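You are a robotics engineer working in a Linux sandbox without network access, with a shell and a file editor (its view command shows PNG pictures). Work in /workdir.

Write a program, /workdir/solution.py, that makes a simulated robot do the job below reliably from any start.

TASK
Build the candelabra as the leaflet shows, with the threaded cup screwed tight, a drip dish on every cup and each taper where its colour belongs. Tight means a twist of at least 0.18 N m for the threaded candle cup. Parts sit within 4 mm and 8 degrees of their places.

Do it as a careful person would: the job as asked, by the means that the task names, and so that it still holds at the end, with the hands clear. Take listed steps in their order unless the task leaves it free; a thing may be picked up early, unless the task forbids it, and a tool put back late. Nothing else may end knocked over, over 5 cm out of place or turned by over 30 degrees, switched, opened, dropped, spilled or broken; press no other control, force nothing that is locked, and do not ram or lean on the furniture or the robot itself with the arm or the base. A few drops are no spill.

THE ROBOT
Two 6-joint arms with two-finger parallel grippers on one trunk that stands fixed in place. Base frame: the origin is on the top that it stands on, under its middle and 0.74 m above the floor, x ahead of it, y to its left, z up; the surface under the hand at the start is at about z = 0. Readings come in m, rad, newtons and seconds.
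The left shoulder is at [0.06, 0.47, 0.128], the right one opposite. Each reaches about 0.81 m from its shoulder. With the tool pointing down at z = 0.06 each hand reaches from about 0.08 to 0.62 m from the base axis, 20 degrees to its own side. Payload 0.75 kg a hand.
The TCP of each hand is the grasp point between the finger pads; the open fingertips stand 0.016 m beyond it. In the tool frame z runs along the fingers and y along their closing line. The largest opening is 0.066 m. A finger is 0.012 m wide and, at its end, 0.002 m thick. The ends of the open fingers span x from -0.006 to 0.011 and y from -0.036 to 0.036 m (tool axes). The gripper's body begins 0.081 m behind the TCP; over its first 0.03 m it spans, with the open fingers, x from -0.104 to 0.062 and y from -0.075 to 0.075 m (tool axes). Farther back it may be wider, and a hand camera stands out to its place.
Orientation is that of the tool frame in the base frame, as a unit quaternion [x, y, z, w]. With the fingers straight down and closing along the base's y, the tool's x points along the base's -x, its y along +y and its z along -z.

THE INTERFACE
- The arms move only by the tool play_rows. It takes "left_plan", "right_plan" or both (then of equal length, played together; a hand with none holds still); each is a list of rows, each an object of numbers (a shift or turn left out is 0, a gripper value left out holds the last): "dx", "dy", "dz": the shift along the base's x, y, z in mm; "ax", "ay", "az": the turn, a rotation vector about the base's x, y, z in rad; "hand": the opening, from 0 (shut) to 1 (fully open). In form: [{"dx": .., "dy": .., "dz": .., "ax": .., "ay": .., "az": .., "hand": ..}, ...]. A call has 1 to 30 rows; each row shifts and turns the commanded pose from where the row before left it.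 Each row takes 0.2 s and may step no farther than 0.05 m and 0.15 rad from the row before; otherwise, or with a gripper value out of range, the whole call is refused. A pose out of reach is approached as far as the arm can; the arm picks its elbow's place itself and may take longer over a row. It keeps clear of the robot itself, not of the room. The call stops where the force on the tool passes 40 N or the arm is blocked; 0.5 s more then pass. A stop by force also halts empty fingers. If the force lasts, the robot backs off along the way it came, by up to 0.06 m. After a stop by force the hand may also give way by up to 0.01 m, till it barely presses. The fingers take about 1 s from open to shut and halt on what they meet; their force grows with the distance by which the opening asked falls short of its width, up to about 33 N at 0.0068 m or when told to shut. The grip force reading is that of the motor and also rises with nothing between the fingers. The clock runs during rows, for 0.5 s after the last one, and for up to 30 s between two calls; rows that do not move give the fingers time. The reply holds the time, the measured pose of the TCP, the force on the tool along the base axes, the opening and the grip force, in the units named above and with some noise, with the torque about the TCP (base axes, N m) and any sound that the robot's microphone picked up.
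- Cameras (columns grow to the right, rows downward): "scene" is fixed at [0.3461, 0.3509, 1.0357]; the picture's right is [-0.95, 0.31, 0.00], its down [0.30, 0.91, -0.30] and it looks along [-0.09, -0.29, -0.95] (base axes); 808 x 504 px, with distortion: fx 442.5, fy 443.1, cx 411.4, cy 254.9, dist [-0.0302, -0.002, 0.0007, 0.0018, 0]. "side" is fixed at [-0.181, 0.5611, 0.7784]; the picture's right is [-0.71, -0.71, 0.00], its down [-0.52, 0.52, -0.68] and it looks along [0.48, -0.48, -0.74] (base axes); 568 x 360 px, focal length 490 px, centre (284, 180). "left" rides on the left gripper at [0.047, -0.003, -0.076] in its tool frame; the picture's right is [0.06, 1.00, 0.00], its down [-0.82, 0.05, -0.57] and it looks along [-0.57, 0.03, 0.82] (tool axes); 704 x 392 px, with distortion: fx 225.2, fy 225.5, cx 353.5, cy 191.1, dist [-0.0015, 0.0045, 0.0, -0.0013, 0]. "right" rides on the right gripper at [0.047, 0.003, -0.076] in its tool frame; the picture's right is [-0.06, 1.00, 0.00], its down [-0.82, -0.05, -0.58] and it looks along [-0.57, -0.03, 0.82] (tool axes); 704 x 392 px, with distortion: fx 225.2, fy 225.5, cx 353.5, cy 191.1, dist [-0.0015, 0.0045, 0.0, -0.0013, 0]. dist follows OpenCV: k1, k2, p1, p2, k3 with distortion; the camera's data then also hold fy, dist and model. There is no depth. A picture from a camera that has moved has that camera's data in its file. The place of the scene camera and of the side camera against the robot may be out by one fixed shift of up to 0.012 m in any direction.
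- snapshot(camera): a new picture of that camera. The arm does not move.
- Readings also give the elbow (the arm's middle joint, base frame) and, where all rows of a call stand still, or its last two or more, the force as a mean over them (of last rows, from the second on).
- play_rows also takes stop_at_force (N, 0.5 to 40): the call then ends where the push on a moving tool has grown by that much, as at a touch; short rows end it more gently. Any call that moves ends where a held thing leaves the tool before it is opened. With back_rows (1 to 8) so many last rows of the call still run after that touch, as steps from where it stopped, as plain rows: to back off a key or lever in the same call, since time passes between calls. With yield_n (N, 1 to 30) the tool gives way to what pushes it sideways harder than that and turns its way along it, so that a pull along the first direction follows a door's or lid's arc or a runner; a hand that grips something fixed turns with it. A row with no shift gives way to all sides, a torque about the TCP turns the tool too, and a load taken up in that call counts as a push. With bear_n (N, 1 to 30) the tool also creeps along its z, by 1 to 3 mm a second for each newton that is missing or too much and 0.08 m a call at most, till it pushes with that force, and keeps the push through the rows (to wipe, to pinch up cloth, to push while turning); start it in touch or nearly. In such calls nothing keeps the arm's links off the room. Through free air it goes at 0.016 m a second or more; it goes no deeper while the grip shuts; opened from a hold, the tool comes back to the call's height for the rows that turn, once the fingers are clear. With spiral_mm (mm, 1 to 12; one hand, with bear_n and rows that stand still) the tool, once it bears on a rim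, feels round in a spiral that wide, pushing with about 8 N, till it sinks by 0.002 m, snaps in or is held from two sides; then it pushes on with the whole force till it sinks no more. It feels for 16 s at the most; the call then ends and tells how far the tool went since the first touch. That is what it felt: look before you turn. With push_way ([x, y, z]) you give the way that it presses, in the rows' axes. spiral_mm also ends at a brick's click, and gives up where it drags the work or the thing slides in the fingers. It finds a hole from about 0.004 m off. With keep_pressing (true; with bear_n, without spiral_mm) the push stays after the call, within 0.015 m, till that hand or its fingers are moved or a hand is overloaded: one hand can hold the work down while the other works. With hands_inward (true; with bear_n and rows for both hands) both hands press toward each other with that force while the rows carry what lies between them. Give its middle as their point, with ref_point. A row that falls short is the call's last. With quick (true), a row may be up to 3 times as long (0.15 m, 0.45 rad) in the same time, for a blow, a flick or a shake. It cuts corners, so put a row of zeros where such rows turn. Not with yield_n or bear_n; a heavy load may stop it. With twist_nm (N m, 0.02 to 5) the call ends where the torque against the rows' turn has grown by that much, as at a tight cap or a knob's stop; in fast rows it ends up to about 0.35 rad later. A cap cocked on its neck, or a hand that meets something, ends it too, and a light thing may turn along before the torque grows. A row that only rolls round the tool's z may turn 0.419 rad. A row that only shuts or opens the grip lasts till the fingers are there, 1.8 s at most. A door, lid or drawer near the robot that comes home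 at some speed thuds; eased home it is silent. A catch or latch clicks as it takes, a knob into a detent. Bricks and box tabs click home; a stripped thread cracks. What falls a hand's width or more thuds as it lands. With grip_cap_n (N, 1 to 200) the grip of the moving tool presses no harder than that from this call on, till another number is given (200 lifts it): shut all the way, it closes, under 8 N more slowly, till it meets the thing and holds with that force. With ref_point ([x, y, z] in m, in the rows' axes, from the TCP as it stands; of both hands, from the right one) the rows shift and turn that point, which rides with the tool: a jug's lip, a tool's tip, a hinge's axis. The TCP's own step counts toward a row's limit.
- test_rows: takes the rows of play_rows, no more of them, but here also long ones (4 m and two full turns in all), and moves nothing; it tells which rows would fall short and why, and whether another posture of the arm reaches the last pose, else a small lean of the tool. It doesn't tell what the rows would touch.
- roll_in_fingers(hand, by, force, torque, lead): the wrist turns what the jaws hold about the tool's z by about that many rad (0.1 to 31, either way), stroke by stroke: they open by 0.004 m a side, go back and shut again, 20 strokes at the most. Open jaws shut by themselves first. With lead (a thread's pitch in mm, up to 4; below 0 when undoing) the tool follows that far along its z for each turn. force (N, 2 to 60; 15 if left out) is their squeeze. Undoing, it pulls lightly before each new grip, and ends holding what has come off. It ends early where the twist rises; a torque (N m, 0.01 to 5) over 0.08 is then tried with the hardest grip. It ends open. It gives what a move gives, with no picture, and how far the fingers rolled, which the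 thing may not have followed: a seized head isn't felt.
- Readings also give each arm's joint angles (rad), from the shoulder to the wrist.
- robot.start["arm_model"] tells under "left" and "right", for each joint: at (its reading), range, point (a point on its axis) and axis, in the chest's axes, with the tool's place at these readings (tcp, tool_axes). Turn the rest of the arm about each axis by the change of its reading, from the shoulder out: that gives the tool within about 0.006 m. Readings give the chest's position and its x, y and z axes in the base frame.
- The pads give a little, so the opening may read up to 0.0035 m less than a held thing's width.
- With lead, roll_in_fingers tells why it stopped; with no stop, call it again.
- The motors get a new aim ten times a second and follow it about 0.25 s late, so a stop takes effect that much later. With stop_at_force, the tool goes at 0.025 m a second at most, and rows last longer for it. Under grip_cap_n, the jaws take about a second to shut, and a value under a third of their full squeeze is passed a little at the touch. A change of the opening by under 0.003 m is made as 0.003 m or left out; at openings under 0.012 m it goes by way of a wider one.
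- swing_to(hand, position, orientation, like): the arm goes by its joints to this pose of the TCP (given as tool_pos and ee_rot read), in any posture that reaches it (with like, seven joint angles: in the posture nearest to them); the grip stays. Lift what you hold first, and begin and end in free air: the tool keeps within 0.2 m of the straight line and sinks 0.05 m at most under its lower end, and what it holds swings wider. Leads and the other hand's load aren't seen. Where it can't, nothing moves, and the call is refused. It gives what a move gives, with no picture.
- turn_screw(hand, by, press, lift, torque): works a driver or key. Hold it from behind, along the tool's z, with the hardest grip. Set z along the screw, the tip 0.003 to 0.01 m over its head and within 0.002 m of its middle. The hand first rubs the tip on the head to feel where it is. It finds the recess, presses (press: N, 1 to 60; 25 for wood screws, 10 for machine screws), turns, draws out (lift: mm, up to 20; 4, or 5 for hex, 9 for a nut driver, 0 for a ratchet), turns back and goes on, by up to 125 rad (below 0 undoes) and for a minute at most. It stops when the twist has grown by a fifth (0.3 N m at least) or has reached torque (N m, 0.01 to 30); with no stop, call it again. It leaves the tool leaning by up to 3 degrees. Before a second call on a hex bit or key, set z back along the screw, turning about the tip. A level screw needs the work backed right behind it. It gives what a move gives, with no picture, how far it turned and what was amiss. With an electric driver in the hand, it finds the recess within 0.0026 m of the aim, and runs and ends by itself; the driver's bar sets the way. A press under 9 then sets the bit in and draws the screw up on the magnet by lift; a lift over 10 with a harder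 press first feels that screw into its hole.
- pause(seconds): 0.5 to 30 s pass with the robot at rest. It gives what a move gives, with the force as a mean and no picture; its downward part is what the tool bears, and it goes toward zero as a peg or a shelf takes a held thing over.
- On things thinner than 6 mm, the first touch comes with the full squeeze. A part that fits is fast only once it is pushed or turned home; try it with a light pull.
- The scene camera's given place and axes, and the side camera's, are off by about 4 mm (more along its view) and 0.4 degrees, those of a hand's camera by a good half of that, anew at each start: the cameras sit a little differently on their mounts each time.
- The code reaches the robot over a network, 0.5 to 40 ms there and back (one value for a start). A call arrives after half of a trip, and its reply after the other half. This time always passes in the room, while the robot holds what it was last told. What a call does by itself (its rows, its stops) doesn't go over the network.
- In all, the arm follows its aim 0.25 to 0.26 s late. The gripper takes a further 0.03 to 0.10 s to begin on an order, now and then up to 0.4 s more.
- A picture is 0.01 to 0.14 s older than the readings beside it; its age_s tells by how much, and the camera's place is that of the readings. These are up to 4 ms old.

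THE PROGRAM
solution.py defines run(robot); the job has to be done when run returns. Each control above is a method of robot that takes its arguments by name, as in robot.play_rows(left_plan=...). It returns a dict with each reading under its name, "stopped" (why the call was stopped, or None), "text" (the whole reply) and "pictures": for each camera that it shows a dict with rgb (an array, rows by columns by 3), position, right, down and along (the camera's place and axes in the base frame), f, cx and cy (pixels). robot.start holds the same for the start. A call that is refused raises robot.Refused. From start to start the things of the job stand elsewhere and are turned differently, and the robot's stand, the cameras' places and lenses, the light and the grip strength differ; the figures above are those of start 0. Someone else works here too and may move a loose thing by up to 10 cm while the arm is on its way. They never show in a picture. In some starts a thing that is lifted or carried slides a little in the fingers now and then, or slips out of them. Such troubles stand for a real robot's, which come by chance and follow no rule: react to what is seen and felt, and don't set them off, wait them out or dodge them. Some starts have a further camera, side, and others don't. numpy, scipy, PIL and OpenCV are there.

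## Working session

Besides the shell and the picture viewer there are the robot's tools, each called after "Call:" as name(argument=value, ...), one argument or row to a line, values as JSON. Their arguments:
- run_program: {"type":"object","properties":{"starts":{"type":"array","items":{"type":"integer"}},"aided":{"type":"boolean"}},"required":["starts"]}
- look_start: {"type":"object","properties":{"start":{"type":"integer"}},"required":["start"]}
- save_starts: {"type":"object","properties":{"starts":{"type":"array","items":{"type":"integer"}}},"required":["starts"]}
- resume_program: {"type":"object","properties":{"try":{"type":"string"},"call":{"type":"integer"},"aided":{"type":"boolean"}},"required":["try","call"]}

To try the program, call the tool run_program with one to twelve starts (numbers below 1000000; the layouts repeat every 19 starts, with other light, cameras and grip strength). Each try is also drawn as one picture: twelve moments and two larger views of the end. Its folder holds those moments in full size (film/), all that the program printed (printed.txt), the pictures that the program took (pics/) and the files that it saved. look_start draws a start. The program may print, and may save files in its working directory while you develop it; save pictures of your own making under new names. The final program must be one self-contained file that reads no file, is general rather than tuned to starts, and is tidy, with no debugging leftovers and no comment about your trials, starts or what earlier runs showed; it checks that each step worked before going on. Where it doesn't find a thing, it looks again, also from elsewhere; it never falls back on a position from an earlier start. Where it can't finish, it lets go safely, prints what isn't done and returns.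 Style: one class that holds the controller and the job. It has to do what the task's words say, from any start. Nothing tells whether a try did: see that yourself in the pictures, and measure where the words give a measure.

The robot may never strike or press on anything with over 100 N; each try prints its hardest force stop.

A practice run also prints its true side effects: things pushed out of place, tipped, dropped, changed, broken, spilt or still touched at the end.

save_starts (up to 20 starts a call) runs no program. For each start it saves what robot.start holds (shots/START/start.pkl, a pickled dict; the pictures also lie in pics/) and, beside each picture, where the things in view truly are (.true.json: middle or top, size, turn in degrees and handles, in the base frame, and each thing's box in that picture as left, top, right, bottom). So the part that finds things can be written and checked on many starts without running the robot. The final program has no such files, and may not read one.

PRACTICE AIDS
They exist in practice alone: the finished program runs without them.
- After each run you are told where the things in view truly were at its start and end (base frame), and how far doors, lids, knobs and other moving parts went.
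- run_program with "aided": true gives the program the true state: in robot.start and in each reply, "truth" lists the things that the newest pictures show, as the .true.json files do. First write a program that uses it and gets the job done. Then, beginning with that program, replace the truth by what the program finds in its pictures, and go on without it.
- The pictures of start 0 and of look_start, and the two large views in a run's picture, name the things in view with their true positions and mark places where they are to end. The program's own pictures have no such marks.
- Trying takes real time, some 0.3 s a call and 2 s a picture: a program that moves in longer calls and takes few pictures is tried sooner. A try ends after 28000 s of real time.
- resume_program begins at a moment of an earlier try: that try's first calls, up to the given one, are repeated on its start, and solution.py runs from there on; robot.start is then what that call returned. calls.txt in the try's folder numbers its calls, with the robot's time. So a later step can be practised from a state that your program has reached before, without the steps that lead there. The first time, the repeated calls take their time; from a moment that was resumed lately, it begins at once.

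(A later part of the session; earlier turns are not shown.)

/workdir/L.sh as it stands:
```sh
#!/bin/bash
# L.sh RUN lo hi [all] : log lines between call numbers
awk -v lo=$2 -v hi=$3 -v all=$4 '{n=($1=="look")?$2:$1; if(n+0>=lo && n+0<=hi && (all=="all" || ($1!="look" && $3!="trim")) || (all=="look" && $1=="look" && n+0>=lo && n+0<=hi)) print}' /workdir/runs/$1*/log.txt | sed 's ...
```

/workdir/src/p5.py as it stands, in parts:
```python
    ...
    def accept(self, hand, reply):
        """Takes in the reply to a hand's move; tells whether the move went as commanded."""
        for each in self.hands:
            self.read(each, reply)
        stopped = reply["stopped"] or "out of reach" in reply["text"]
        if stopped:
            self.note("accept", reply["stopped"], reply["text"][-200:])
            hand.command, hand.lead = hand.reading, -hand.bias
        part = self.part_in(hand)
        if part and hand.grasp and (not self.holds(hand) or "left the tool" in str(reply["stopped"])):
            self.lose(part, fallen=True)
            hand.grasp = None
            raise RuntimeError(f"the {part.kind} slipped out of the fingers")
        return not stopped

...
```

```bash
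cd /workdir; ./L.sh 018_start8 0 999 | grep -v -e ' line ' -e CHK | head -120 | cut -c1-200; echo; ./L.sh 018_start3 0 40 all | head -30
```

```text
20 74s arrange [0.0, 0.0, 0.0] 0 64.15 2.03
20 74s arrange [0.0, 0.0, 0.0] 1 59.68 2.03
20 74s leg long arm left 1 2.34 14.99
32 103s grip long arm 36.70
46 123s lowered [-0.6 0.7 1.2 | 1.4 0.2 -0.4]
47 123s entered [-0.5 0.5 1.5 | 1.4 0.2 -0.5]
50 127s lowered [0.0 -1.0 4.4 | 1.2 0.2 -0.4]
51 127s entered [-0.3 -0.9 4.5 | 1.4 0.3 -0.6]
51 127s down [-0.4 -0.8 -63.5 | 1.4 0.3 -0.6]
52 129s down [-0.0 0.1 -49.3 | 2.1 0.5 -0.5]
53 132s down [-0.1 0.4 -33.6 | 2.8 0.7 -0.6]
54 134s down [0.2 0.6 -19.7 | 3.7 1.0 -0.6]
55 136s down [0.3 0.7 -1.2 | 3.6 0.9 -0.6]
56 137s down [0.4 1.0 -0.2 | 3.8 0.9 -0.6]
57 137s seated [0.0 0.6 -0.1 | 3.6 0.4 -0.8]
60 140s left [-0.3 -0.1 0.1 | 0.1 0.5 -0.1]
61 142s leg bead left 1 1.52 27.00
70 154s grip bead 37.10
82 170s lowered [0.7 -0.7 2.2 | 0.6 0.4 0.2]
83 170s entered [0.6 -0.5 2.4 | 0.7 0.5 0.1]
88 176s lowered [-0.2 -0.4 1.1 | 0.8 0.5 -0.0]
89 176s entered [-0.2 -0.5 1.3 | 0.7 0.6 -0.0]
94 181s lowered [-0.3 -1.5 2.9 | 0.8 0.6 -0.0]
95 181s entered [-0.2 -1.3 2.8 | 0.8 0.7 -0.0]
95 181s down [-0.3 -1.2 -47.2 | 0.8 0.7 -0.0]
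96 184s down [0.9 1.5 -37.3 | 2.2 1.0 -0.3]
97 186s down [1.2 2.7 -25.8 | 3.5 1.2 -0.2]
98 188s down [1.5 2.6 -4.8 | 3.5 1.2 -0.0]
99 190s down [1.1 2.4 0.6 | 3.6 1.1 0.1]
100 190s seated [0.2 1.8 0.9 | 4.0 1.1 0.1]
103 194s left [0.2 0.0 0.1 | 2.5 0.0 -0.0]
104 195s leg short arm left 1 1.41 26.96
114 209s grip short arm 35.50
129 229s lowered [0.0 -0.4 1.5 | 0.5 0.1 -0.2]
130 229s entered [-0.1 -0.5 1.7 | 0.5 0.1 -0.1]
133 232s lowered [0.1 0.3 0.9 | 0.8 0.2 -0.1]
134 232s entered [-0.0 0.3 1.0 | 0.7 0.2 -0.0]
139 238s lowered [1.2 0.2 1.5 | 0.8 0.2 0.1]
140 238s entered [1.0 0.3 1.7 | 0.8 0.2 0.1]
145 244s lowered [0.7 -1.2 4.1 | 0.6 0.2 -0.0]
146 244s entered [0.9 -1.1 4.1 | 0.5 0.2 -0.1]
146 244s down [0.8 -1.1 -21.9 | 0.5 0.2 -0.1]
147 246s down [0.3 0.7 -10.6 | 1.8 0.6 -0.1]
148 248s down [0.5 1.3 -1.3 | 2.4 0.7 -0.2]
149 249s down [0.6 1.1 0.3 | 2.5 0.6 -0.1]
150 249s seated [0.1 0.9 0.5 | 2.2 0.7 -0.2]
153 252s left [-0.2 -0.4 0.4 | -0.8 -0.3 0.0]
153 252s leg collar left 1 1.17 27.03
163 266s grip collar 42.50
175 281s lowered [0.9 -1.0 4.0 | -0.1 0.2 0.1]
176 281s entered [0.8 -1.3 4.0 | -0.3 0.5 0.2]
176 281s down [0.7 -1.2 -4.0 | -0.3 0.5 0.2]
177 283s down [1.1 -0.6 -0.4 | -0.1 0.4 0.3]
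178 283s seated [0.8 -0.6 -0.4 | -0.2 0.6 0.3]
181 286s left [0.7 -0.8 0.4 | 0.3 -0.4 -0.0]
181 286s leg cup left 2 1.70 47.45
192 304s grip cup 27.30
195 311s accept stopped in row 17 (left hand): the held thing left the tool; the commanded pose is now the measured one position: [0.0001, 0.0, 0.1281]
chest axes: [[1.0, 0.0, 0.0], [0.0, 1.0, 0.0], [0.0, 0.0, 1.0]]
stopped in row 17 (left hand): the held thing left the tool; the commanded pose is now the measured one
195 311s TROUBLE the cup slipped out of the fingers
198 317s leg cup left 2 4.87 50.85
211 337s grip cup 27.70
219 353s down [0.9 0.3 -1.3 | 0.2 -0.2 0.3]
222 357s leg cup left 1 2.58 0.07
228 368s grip cup 27.30
239 383s lowered [0.3 -0.3 6.1 | 0.1 0.3 -0.3]
240 383s entered [0.2 -0.1 6.5 | 0.1 0.2 -0.4]
241 468s time_s: 468.2
left_tool_pos: [0.1686, 0.046, 0.1975]
left_ee_rot: [0.932, -0.361, 0.033, 0.028]
left_wrist_force: [1.7, -5.4, 2.1]
left_mean force: [1.12, -5.45, 2.01]
left_ft_torque: [0.14, 0.04, 0.0]
left_finger_gap: 0.0659
left_gripper_force: 0.1
left_joint angles: [1.332, 0.211, 0.0, 1.401, -0.024, 1.445, -2.548]
left_elbow: [0.089, 0.3519, 0.4088]
right_tool_pos: [0.2136, -0.5735, 0.2849]
right_ee_rot: [0.254, 0.966, -0.038, 0.012]
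right_wrist_force: [0.7, 0.6, 0.2]
right_mean force: [-0.05, -0.02, -0.01]
right_ft_torque: [-0.03, -0.03, -0.05]
right_finger_gap: 0.0659
right_gripper_force: 0.0
right_joint angles: [-0.52, -0.581, 0.0, 1.908, -0.068, 1.772, -0.023]
right_elbow: [-0.04, -0.4131, 0.4119]
chest position: [0.0001, 0.0, 0.1281]
chest axes: [[1.0, 0.0, 0.0], [0.0, 1.0, 0.0], [0.0, 0.0, 1.0]]
fingers rolled: 6.161
strokes: 4
242 535s time_s: 535.4
left_tool_pos: [0.1699, 0.0451, 0.1892]
left_ee_rot: [0.85, -0.524, 0.046, 0.021]
left_wrist_force: [-0.5, 2.3, -0.7]
left_mean force: [-0.12, 2.08, 0.32]
left_ft_torque: [-0.04, -0.01, 0.0]
left_finger_gap: 0.0659
left_gripper_force: 0.1
left_joint angles: [1.333, 0.209, 0.0, 1.433, -0.037, 1.403, -2.911]
left_elbow: [0.088, 0.353, 0.409]
right_tool_pos: [0.2136, -0.5735, 0.2849]
right_ee_rot: [0.254, 0.966, -0.038, 0.012]
right_wrist_force: [0.7, -0.2, -0.1]
right_mean force: [-0.02, 0.13, -0.1]
right_ft_torque: [0.0, 0.03, -0.03]
right_finger_gap: 0.0659
right_gripper_force: 0.0
right_joint angles: [-0.52, -0.581, 0.0, 1.908, -0.068, 1.772, -0.023]
right_elbow: [-0.04, -0.4131, 0.4119]
chest position: [0.0001, 0.0, 0.1281]
chest axes: [[1.0, 0.0, 0.0], [0.0, 1.0, 0.0], [0.0, 0.0, 1.0]]
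fingers rolled: 6.475
strokes: 4
243 602s time_s: 602.3
left_tool_pos: [0.1694, 0.0458, 0.1901]
left_ee_rot: [0.905, -0.422, 0.039, 0.025]
left_wrist_force: [-1.1, 2.4, -1.9]
left_mean force: [-0.56, 2.74, -1.79]
left_ft_torque: [-0.16, -0.08, 0.04]

 look 4 scene: 
 look 5 side: lea+98 foo+85 lon+62 sho!30 tap+95 tap+89 tap+83 tap+100 tap+100 rac+92
 look 7 left: lea+100 foo+92 lon+87 sho+89 cup+67 bea+86 col+63
 look 9 left: lea+100 foo+88 lon+86 sho+92 cup+68 bea+96 col+73 tap+100 tap+96 tap+95 tap+98 tap+100 rac+78 dis+75 dis+81 dis+96 dis+81
 look 12 right: foo+99 tap+92 tap+67 tap!29 rac+72 dis+58 dis+68 dis!14 dis+77
 look 14 right: foo+84 lon+82 sho+79 tap+97 rac+86 dis+70 dis+69 dis+80
15 49s CHK
 look 17 left: foo+83 tap+94 tap+97 tap+84 tap+97 tap+98 rac+83 dis+88 dis+85 dis+87 dis+72 dis+76 pos+88
 look 21 right: lea!38 foo+79 lon+82 sho+85 cup+85 bea+87 tap+73 dis+74 pos+65
21 70s arrange [-0.02, 0.035, 0.0] 0 inf 0.79
21 70s arrange [-0.02, 0.035, 0.0] 1 54.96 0.79
 look 26 left: foo+88 tap+100 tap+78 rac+65 dis+70 dis!49 dis+77 dis+80 pos+85
 look 29 left: foo+87 tap+95 tap+92 tap+75 tap+92 rac+78 dis+81 dis+59 dis!43 dis+71 dis+69 pos+89
33 100s grip foot 37.70
34 103s accept stopped in row 7 (left hand): the held thing left the tool; the commanded pose is now the measured one position: [-0.0001, -0.0, 0.128]
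chest axes: [[1.0, 0.0, 0.0], [0.0, 1.0, 0.0], [0.0, 0.0, 1.0]]
stopped in row 7 (left hand): the held thing left the tool; the commanded pose is now the measured one
34 103s TROUBLE the foot slipped out of the fingers
34 103s CHK
 look 36 left: tap!43 tap+97 rac+68 dis+89 dis+87 dis+75 dis+77 dis!33
37 107s accept stopped in row 5 (left hand): the arm was blocked; the commanded pose is now the measured one on: [-0.0001, -0.0, 0.128]
chest axes: [[1.0, 0.0, 0.0], [0.0, 1.0, 0.0], [0.0, 0.0, 1.0]]
stops so far: 1
stopped in row 5 (left hand): the arm was blocked; the commanded pose is now the measured one
37 107s TROUBLE the left arm was stopped on its way
37 107s CHK
38 108s accept stopped in row 4 (left hand): the arm was blocked; the commanded pose is now the measured one on: [-0.0001, -0.0, 0.128]
chest axes: [[1.0, 0.0, 0.0], [0.0, 1.0, 0.0], [0.0, 0.0, 1.0]]
stops so far: 2
stopped in row 4 (left hand): the arm was blocked; the commanded pose is now the measured one
```

```bash
cd /workdir && sed -i 's/self.note("accept", reply\["stopped"\], reply\["text"\]\[-200:\])/self.note("accept", reply["stopped"] or "out of reach")/' src/p5.py && cat > L.sh <<'E'
#!/bin/bash
# L.sh RUN lo hi [all|look] : log lines between call numbers
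awk -v lo=$2 -v hi=$3 -v all=$4 '{n=($1=="look")?$2:$1; if(n+0>=lo && n+0<=hi && ($1=="look" || $2 ~ /^[0-9]+s$/) && (all=="all" || (all=="look" && $3!="trim" && $3!="line") || ($1!="look" && $3!="trim" && $3!="line" && $3!="CHK"))) print}' /workdir/runs/$1*/log.txt | sed 's/  */ /g' | cut -c1-170
E
grep -n -A3 'fingers rolled' runs/018_start8/log.txt | grep -v -e '_' | cut -c1-200; ./L.sh 018_start8 241 999 | head -70; tail -1 runs/018_start8/log.txt
```

```text
219:fingers rolled: 6.161
220-strokes: 4
--
242:fingers rolled: 6.475
243-strokes: 4
--
265:fingers rolled: 6.981
266-strokes: 6
267-244 685s accept the twist at the wrist rose to the torque asked for 119]
268-chest position: [0.0001, 0.0, 0.1281]
--
270:fingers rolled: 8.674
271-strokes: 9
272-stopped: the twist at the wrist rose to the torque asked for
--
294:fingers rolled: 8.674
295-strokes: 9
296-stopped: the twist at the wrist rose to the torque asked for
297-   look 247 left: foo+94 lon+85 sho+74 cup+78 bea+100 col+66 tap+98 tap+97 rac+82 dis+92 dis+78 dis+99
241 468s time_s: 468.2
242 535s time_s: 535.4
243 602s time_s: 602.3
244 685s accept the twist at the wrist rose to the torque asked for 119]
244 685s time_s: 684.9
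247 688s left [0.1 0.2 0.1 | 1.3 -0.5 -0.0]
247 688s leg dish right 1 1.08 27.03
260 712s grip dish 51.50
280 737s lowered [-0.2 -0.7 3.5 | -0.3 0.2 0.4]
281 737s entered [-0.2 -1.1 3.3 | -0.4 0.3 0.4]
281 737s down [-0.3 -1.0 -22.7 | -0.4 0.3 0.4]
282 740s down [-1.5 0.7 -3.1 | -0.5 0.5 0.7]
283 741s down [-1.6 -0.4 -2.6 | -0.9 0.4 1.0]
284 742s down [-1.6 -1.0 -1.9 | -1.2 0.5 0.9]
285 743s down [-1.7 -1.2 -1.5 | -1.6 0.7 1.2]
286 744s down [-1.7 -1.6 -1.1 | -2.0 0.7 1.4]
287 744s down [-1.8 -1.8 -0.4 | -2.3 1.0 1.5]
288 744s seated [-1.3 -2.2 -1.7 | -0.1 0.7 1.6]
291 748s left [-0.4 -0.9 -0.9 | 0.3 0.9 0.0]
291 748s leg dish left 1 1.97 26.90
298 766s grip dish 52.30
310 782s lowered [0.3 0.6 3.6 | 0.1 0.7 -0.1]
311 782s entered [0.4 1.1 4.0 | 0.0 0.7 -0.1]
311 782s down [0.3 1.2 -22.0 | 0.0 0.7 -0.1]
312 785s down [1.5 0.3 -3.0 | 0.3 0.9 0.2]
313 786s down [1.7 0.6 -2.1 | 0.4 0.5 0.1]
314 787s down [1.9 1.5 -0.7 | 0.7 0.3 0.0]
315 787s seated [2.0 1.6 -1.7 | 0.4 0.5 -0.0]
318 791s left [0.4 -0.1 -0.5 | 0.3 0.1 -0.0]
318 791s leg dish left 1 1.48 27.07
328 807s grip dish 52.30
332 815s TROUBLE the foot isn't where it was
348 853s down [3.3 -3.4 9.2 | -1.0 -1.1 -0.0]
357 875s leg dish left 1 0.94 14.99
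369 902s grip dish 53.00
389 927s lowered [0.3 -0.1 2.9 | 1.0 0.8 0.4]
390 927s entered [0.3 -0.2 2.8 | 1.0 0.8 0.4]
390 927s down [0.1 -0.1 -23.2 | 1.0 0.8 0.4]
391 930s down [1.0 -1.2 -7.7 | 1.5 1.0 0.3]
392 931s down [0.8 -0.4 -3.2 | 2.0 1.3 0.2]
393 932s down [0.3 1.4 -3.1 | 2.5 1.4 0.3]
394 933s down [0.4 2.3 -0.7 | 3.0 1.7 0.7]
395 933s seated [-0.1 2.7 -1.3 | 1.3 1.2 0.6]
398 937s left [0.2 1.3 -0.9 | 0.5 0.2 -0.0]
398 937s leg dish right 1 2.91 39.93
406 956s grip dish 51.10
414 967s TROUBLE the foot isn't where it was
422 992s TROUBLE there is no room to set the dish down
422 992s TROUBLE there is no room to set the dish down
422 992s TROUBLE there is no room to set the dish down
422 992s TROUBLE there is no room to set the dish down
422 992s TROUBLE there is no room to set the dish down
422 992s TROUBLE there is no room to set the dish down
422 992s TROUBLE there is no room to set the dish down
422 992s TROUBLE there is no room to set the dish down
422 992s TROUBLE there is no room to set the dish down
422 992s Traceback (most recent call last):
422 992s real 1762 cpu 81
422 992s real 1762 cpu 81
```

```bash
cd /workdir && ./L.sh 018_start12 0 999 | grep -v -e ' down ' -e lowered | head -110; tail -1 runs/018_start12/log.txt
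```

```text
21 70s arrange [0.0, 0.0, 0.0] 0 55.74 1.27
21 70s arrange [0.0, 0.0, 0.0] 1 inf 1.27
21 70s leg long arm left 1 1.15 14.92
33 98s grip long arm 36.60
46 114s entered [0.8 -1.0 4.1 | 0.2 -0.0 -0.0]
52 125s seated [0.2 0.2 0.1 | 2.3 0.5 0.6]
55 129s left [0.5 -0.4 0.3 | 0.5 0.1 0.7]
56 131s leg bead left 1 0.77 15.06
65 142s grip bead 37.40
76 155s entered [-0.8 0.7 3.0 | 0.1 0.5 -0.2]
80 161s seated [0.2 0.3 1.3 | 1.2 1.4 0.2]
83 164s left [0.4 0.1 0.0 | 2.4 1.7 0.0]
84 166s leg short arm left 1 0.86 15.02
95 181s grip short arm 36.20
107 195s entered [0.9 -1.0 3.6 | 0.4 0.5 -0.2]
111 200s seated [0.0 -0.1 -0.4 | 1.5 1.4 0.0]
114 204s left [0.0 -0.3 0.1 | -0.4 -1.0 0.2]
114 204s leg collar left 1 0.67 15.22
124 216s grip collar 41.40
135 229s entered [-0.2 0.5 3.4 | 0.2 -0.1 -0.3]
137 230s seated [0.1 0.0 0.9 | 0.1 -0.2 -0.3]
140 234s left [0.3 -0.4 0.3 | -0.2 0.3 0.0]
140 234s leg cup left 2 1.78 43.95
149 246s grip cup 26.30
158 262s leg cup left 1 1.61 0.08
169 276s grip cup 27.20
181 291s entered [0.4 -0.3 4.8 | -0.2 0.2 -0.4]
182 314s accept the grip shut on nothing 1, -0.415, 0.4149]
182 314s time_s: 313.9
185 317s left [-0.0 0.0 -0.0 | 0.0 0.0 0.0]
185 317s leg dish left 1 1.58 26.98
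194 329s grip dish 51.10
198 336s TROUBLE the foot isn't where it was
224 399s TROUBLE the foot isn't where it was
234 431s arrange [0.0, 0.0, 0.0] 0 36.62 1.25
234 431s leg dish left 1 1.13 26.99
247 459s grip dish 51.00
251 467s TROUBLE the foot isn't where it was
277 532s arrange [0.0, 0.0, 0.0] 0 36.58 1.21
277 532s leg dish left 1 1.11 27.04
289 560s grip dish 52.60
300 576s TROUBLE the foot isn't where it was
326 641s arrange [0.0, 0.0, 0.0] 0 36.64 1.23
326 641s leg dish left 1 1.11 27.00
340 671s grip dish 53.30
344 679s TROUBLE the foot isn't where it was
369 742s arrange [0.0, 0.0, 0.0] 0 36.69 1.23
369 742s leg dish left 1 1.11 27.01
381 769s grip dish 52.30
385 778s TROUBLE the foot isn't where it was
410 842s arrange [0.0, 0.0, 0.0] 0 36.72 1.23
410 842s leg dish left 1 1.13 27.01
424 871s grip dish 52.20
435 888s TROUBLE the foot isn't where it was
462 953s arrange [0.0, 0.0, 0.0] 0 36.76 1.22
462 953s leg dish left 1 1.12 27.00
477 984s grip dish 50.80
481 992s TROUBLE the foot isn't where it was
505 1054s arrange [0.0, 0.0, 0.0] 0 36.82 1.21
505 1054s leg dish left 1 1.11 27.01
517 1082s grip dish 53.20
531 1101s entered [0.1 0.6 0.6 | 1.3 1.4 0.1]
537 1107s entered [0.2 0.1 1.8 | 1.3 1.5 -0.1]
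541 1110s entered [0.0 -0.4 1.5 | 1.4 1.5 -0.2]
545 1114s entered [0.0 -0.6 2.2 | 1.4 1.5 -0.2]
549 1117s entered [0.2 -0.8 1.7 | 1.4 1.4 -0.3]
553 1121s entered [0.5 -1.2 3.0 | 1.4 1.5 -0.4]
557 1126s seated [-0.3 1.1 0.9 | -0.1 1.0 -0.2]
560 1130s left [0.1 0.2 -0.6 | -0.3 -0.2 0.0]
560 1130s leg dish right 1 1.30 27.13
572 1152s grip dish 51.00
576 1158s TROUBLE the foot isn't where it was
611 1244s arrange [0.0, 0.0, 0.0] 0 33.70 1.24
611 1244s leg dish right 1 1.30 27.03
621 1259s grip dish 51.00
638 1280s entered [-0.6 -0.5 1.1 | -1.1 0.5 0.1]
640 1282s TROUBLE the foot isn't where it was
678 1369s leg dish left 1 1.26 27.04
692 1395s grip dish 52.80
705 1410s entered [0.3 -0.0 4.3 | 1.0 0.3 0.3]
709 1415s seated [0.9 1.8 0.9 | -0.4 0.9 0.7]
712 1419s left [0.7 0.3 -0.5 | 0.1 0.0 0.0]
712 1419s leg dish left 1 1.68 26.96
721 1430s grip dish 53.20
738 1452s entered [0.5 0.2 2.3 | 0.9 0.6 0.4]
742 1456s entered [0.4 0.1 2.7 | 1.0 0.7 0.5]
746 1459s entered [0.5 0.3 2.1 | 1.0 0.6 0.5]
750 1463s entered [0.6 -0.4 2.9 | 1.0 0.6 0.5]
753 1467s seated [0.3 0.5 0.1 | 1.5 1.0 0.8]
756 1472s left [-0.4 1.4 -1.0 | 0.2 0.4 0.0]
756 1472s leg dish right 1 1.15 26.91
762 1486s TROUBLE the dish isn't where it was
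764 1489s leg dish right 1 1.18 26.92
774 1505s grip dish 53.40
788 1521s entered [-0.0 0.2 5.1 | -0.2 0.0 0.4]
792 1526s seated [-1.7 0.1 0.5 | -1.9 0.6 0.9]
795 1529s left [-0.5 -0.8 -1.1 | 0.1 0.9 0.0]
795 1529s leg dish left 1 3.40 40.00
798 1543s accept None elbow: [-0.0281, -0.4169, 0.4159]
798 1543s TROUBLE the left arm was stopped on its way
798 1543s leg dish left 1 3.40 40.00
799 1544s accept None elbow: [-0.0281, -0.4169, 0.4159]
799 1544s TROUBLE the left arm was stopped on its way
799 1544s leg dish left 1 3.40 40.00
800 1545s accept None elbow: [-0.0281, -0.4169, 0.4159]
800 1545s TROUBLE the left arm was stopped on its way
800 1545s leg dish left 1 3.40 40.00
801 1545s accept None elbow: [-0.0281, -0.4169, 0.4159]
801 1545s TROUBLE the left arm was stopped on its way
801 1545s leg dish left 1 3.40 40.00
808 1551s real 2706 cpu 164
```

```bash
cd /workdir && wc -l src/*.py && cat build.sh
```

```text
   46 src/dev.py
  168 src/p1.py
  265 src/p2.py
  162 src/p3.py
  269 src/p4.py
  270 src/p5.py
  429 src/p6.py
 1609 total
#!/bin/bash
cd /workdir; if [ "$1" = final ]; then cat src/p?.py > solution.py; else cat src/p?.py src/dev.py $1 > solution.py; fi; python -c "import ast;ast.parse(open('solution.py').read())"
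```

```bash
cd /workdir && cat src/p1.py
```

```text
"""Builds the candelabra of the leaflet with a two-armed robot.

The parts are found by their colour and outline, and their known shapes are then fitted to the edges
in the pictures.  One Kalman filter holds the poses of the parts together with the errors of the arms
and cameras, so that a hand can be steered by what its own camera sees.
"""
from functools import lru_cache
from itertools import islice
from types import SimpleNamespace as Record

import cv2
import numpy as np
from scipy.spatial import cKDTree
from scipy.spatial.transform import Rotation

MM = 0.001
DEGREE = np.pi / 180

# The arms: waist (limits counted towards the trunk), shoulder, elbow, forearm roll, wrist pitch, wrist roll.
UPPER_ARM = np.array([0.0595, 0.0, 0.3])
FOREARM = 0.3
HAND_LENGTH = 0.2
JOINT_LOW = np.array([-1.6, -1.6, 0.5, -2.4, 0.3, -2.9])
JOINT_HIGH = np.array([1.315, 1.15, 2.95, 2.4, 2.1, 2.9])
JOINT_FRICTION = np.array([2, 15, 3, 1, 2, 3]) * 0.001  # rad by which a moving joint trails its aim
FULL_OPENING = 66 * MM
FINGERTIP = 16 * MM
ROW_UNITS = np.array([1000, 1000, 1000, 1, 1, 1])

# Errors of an arm: joint offsets, sag, backlash, a part that wanders with the posture, base and tool.
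ARM_SPREAD = 0.001 * np.array([25, 25, 25, 30, 30, 60, 8, 15, 30, 30, 2, 2, 2, 2, 2, 2,
                               2, 2, 3, 4, 4, 5, 4, 4, 3, 2, 2, 2])
BACKLASH, WANDER, BASE, TOOL = slice(10, 16), slice(16, 22), slice(22, 25), slice(25, 28)

# Colours as stretches between two values of log red/green, log blue/green and log brightness, all
# taken against the green of the table.
COLOURS = {
    "table": [((0.02, 0.01, -0.5), (0.0, 0.0, 0.0)), ((-0.03, -0.02, 0.0), (0.06, 0.03, 0.35))],
    "grey": [((0.19, 0.10, -0.1), (0.26, 0.13, 0.5))],
    "dark": [((0.22, 0.13, -1.2), (0.23, 0.13, -0.3))],
    "white": [((0.25, 0.11, 0.45), (0.26, 0.14, 0.9))],
    "blue": [((0.04, 0.28, 0.1), (0.14, 0.22, 0.0)), ((0.04, 0.27, 0.5), (0.17, 0.19, 0.45))],
    "pink": [((0.64, 0.17, 0.0), (0.38, 0.18, 0.4)), ((0.64, 0.17, 0.2), (0.48, 0.14, -0.2))],
    "cream": [((0.32, 0.0, 0.1), (0.29, 0.07, 0.7))],
    "brass": [((0.52, -0.42, 0.1), (0.3, -0.1, 0.6)), ((0.45, -0.3, -0.2), (0.32, -0.14, -0.1)),
              ((0.48, -0.42, 0.4), (0.3, -0.3, 0.5))],
    "wood": [((0.54, -0.13, 0.0), (0.42, -0.05, -0.3)), ((0.52, -0.14, 0.2), (0.38, -0.06, 0.4))],
}
COLOUR_SPREAD = np.array([0.05, 0.05, 0.22], np.float32)

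TABLE = ((-0.07, 0.72), (-0.6, 0.62))  # the stretch of x and of y in which things are looked for
THINGS = [("leaflet", "white"), ("foot", "brass"), ("long arm", "brass"), ("short arm", "brass"), ("cup", "brass"),
          ("bead", "white"), ("collar", "blue"), ("taper", "pink"), ("taper", "pink"), ("taper", "blue"),
          ("taper", "blue"), ("taper", "cream"), ("rack", "wood"), *[("dish", "grey")] * 5]

# The tilts (degrees) at which a thing comes to rest: as it is laid out, and after a fall.
RESTS = {"long arm": (0, 102, 180), "short arm": (0, 102, 180), "bead": (0, 90), "cup": (90, 0, 180),
         "dish": (0, 180), "taper": (0, 90.5)}

# How a part is held: its width there, the heights on its axis at which it may be taken, and how far
# behind the fingertips that place lies when it stands and when it lies (mm).
GRIPS = {"foot": (38, (85,), 8, 8), "long arm": (36, (11,), 7, 7), "short arm": (36, (11,), 7, 7),
         "bead": (39, (12,), 8, 11), "collar": (43, (6.5,), 3.5, 3.5), "cup": (27, (35,), 9, 12),
         "dish": (54, (6.5,), 3.5, 3.5), "taper": (19, (80, 100), 14, 6)}
GRIP_FORCE = 20
HOVER = 60 * MM
BEST_STAND = (0.29, 0.03)  # where both hands reach all round the candelabra
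TIGHTENING_TORQUE = 0.28


def shift(x, y, z):
    pose = np.eye(4)
    pose[:3, 3] = x, y, z
    return pose


def turn(x, y, z):
    """The pose that turns by the given rotation vector."""
    pose = np.eye(4)
    pose[:3, :3] = cv2.Rodrigues(np.array([x, y, z], float))[0]
    return pose


def inverse(pose):
    return np.linalg.inv(pose)


def moved(pose, points):
    return points @ pose[:3, :3].T + pose[:3, 3]


def nudged(pose, twist):
    """The pose shifted by twist[:3] and turned about its own origin by twist[3:]."""
    result = turn(*twist[3:]) @ pose
    result[:3, 3] = pose[:3, 3] + twist[:3]
    return result


def difference(pose, other):
    """The twist that nudges `other` into `pose`."""
    rotation = Rotation.from_matrix(pose[:3, :3] @ other[:3, :3].T)
    return np.r_[pose[:3, 3] - other[:3, 3], rotation.as_rotvec()]


def carry(lever):
    """The matrix that moves a twist's point of reference by the lever."""
    matrix = np.eye(6)
    matrix[:3, 3:] = np.cross(lever, np.eye(3))
    return matrix


def both(pose):
    """The matrix that turns both halves of a twist as the pose does."""
    return np.kron(np.eye(2), pose[:3, :3])


def spread(across, up=0.0, tilt=0.0, spin=0.0):
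    """Standard deviations of a twist, given in mm and degrees."""
    return np.array([across * MM, across * MM, up * MM, tilt * DEGREE, tilt * DEGREE, spin * DEGREE])


def pointing(tilt):
    """The tool with its fingers down, leaning by `tilt` towards +x, closing along y."""
    return turn(0, np.pi - tilt, 0)


def arm_chain(shoulder, angles):
    """The tool's pose, and a point on and the direction of each joint's axis."""
    waist = turn(0, 0, angles[0])
    elbow = shoulder + moved(waist @ turn(0, angles[1], 0), UPPER_ARM)
    forearm = waist @ turn(0, angles[1] + angles[2], 0) @ turn(0, 0, angles[3])
    wrist = elbow + FOREARM * forearm[:3, 2]
    tool = forearm @ turn(0, angles[4], 0) @ turn(0, 0, angles[5])
    tool[:3, 3] = wrist + HAND_LENGTH * tool[:3, 2]
    points = np.array([shoulder, shoulder, elbow, wrist, wrist, wrist])
    axes = np.array([waist[:3, 2], waist[:3, 1], waist[:3, 1], forearm[:3, 2], forearm[:3, 1], tool[:3, 2]])
    return tool, points, axes


def arm_jacobian(tool, points, axes):
    return np.vstack([np.cross(axes, tool[:3, 3] - points).T, axes.T])


def arm_angles(shoulder, tool):
    """The joint angles for a pose of the tool, or for many; a pose too far away gives the stretched arm."""
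    x, y, z = np.moveaxis(tool[..., :3, 3] - HAND_LENGTH * tool[..., :3, 2] - shoulder, -1, 0)
    upper, kink = np.hypot(UPPER_ARM[0], UPPER_ARM[2]), np.arctan2(UPPER_ARM[0], UPPER_ARM[2])
    bend = np.arccos(np.clip((x * x + y * y + z * z - upper ** 2 - FOREARM ** 2) / (2 * upper * FOREARM), -1, 1))
    waist = np.arctan2(y, x)
    lean = np.arctan2(np.hypot(x, y), z) - np.arctan2(FOREARM * np.sin(bend), upper + FOREARM * np.cos(bend))
    ahead, left, up = np.moveaxis(tool[..., :3, :3], (-2, -1), (0, 1))
    ahead, left = np.cos(waist) * ahead + np.sin(waist) * left, np.cos(waist) * left - np.sin(waist) * ahead
    across, along = (np.cos(lean + bend + angle) * ahead - np.sin(lean + bend + angle) * up for angle in (0, -np.pi / 2))
    return np.stack([waist, lean - kink, bend + kink, np.arctan2(left[2], across[2]),
                     np.arccos(np.clip(along[2], -1, 1)), np.arctan2(along[1], -along[0])], axis=-1)


def gravity_load(tool, points, axes):
    """Rough torques of the links' own weight about shoulder, elbow, forearm roll and wrist pitch."""
    masses = (((points[1] + points[2]) / 2, 0.8, 2), ((points[2] + points[3]) / 2, 0.7, 3),
              (points[3] + 0.08 * tool[:3, 2], 0.9, 6))
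    load = np.zeros(6)
    for middle, mass, joints in masses:
        lever = middle - points[:joints]
        load[:joints] += 9.81 * mass * (lever[:, 0] * axes[:joints, 1] - lever[:, 1] * axes[:joints, 0])
    return load[1:5]
```

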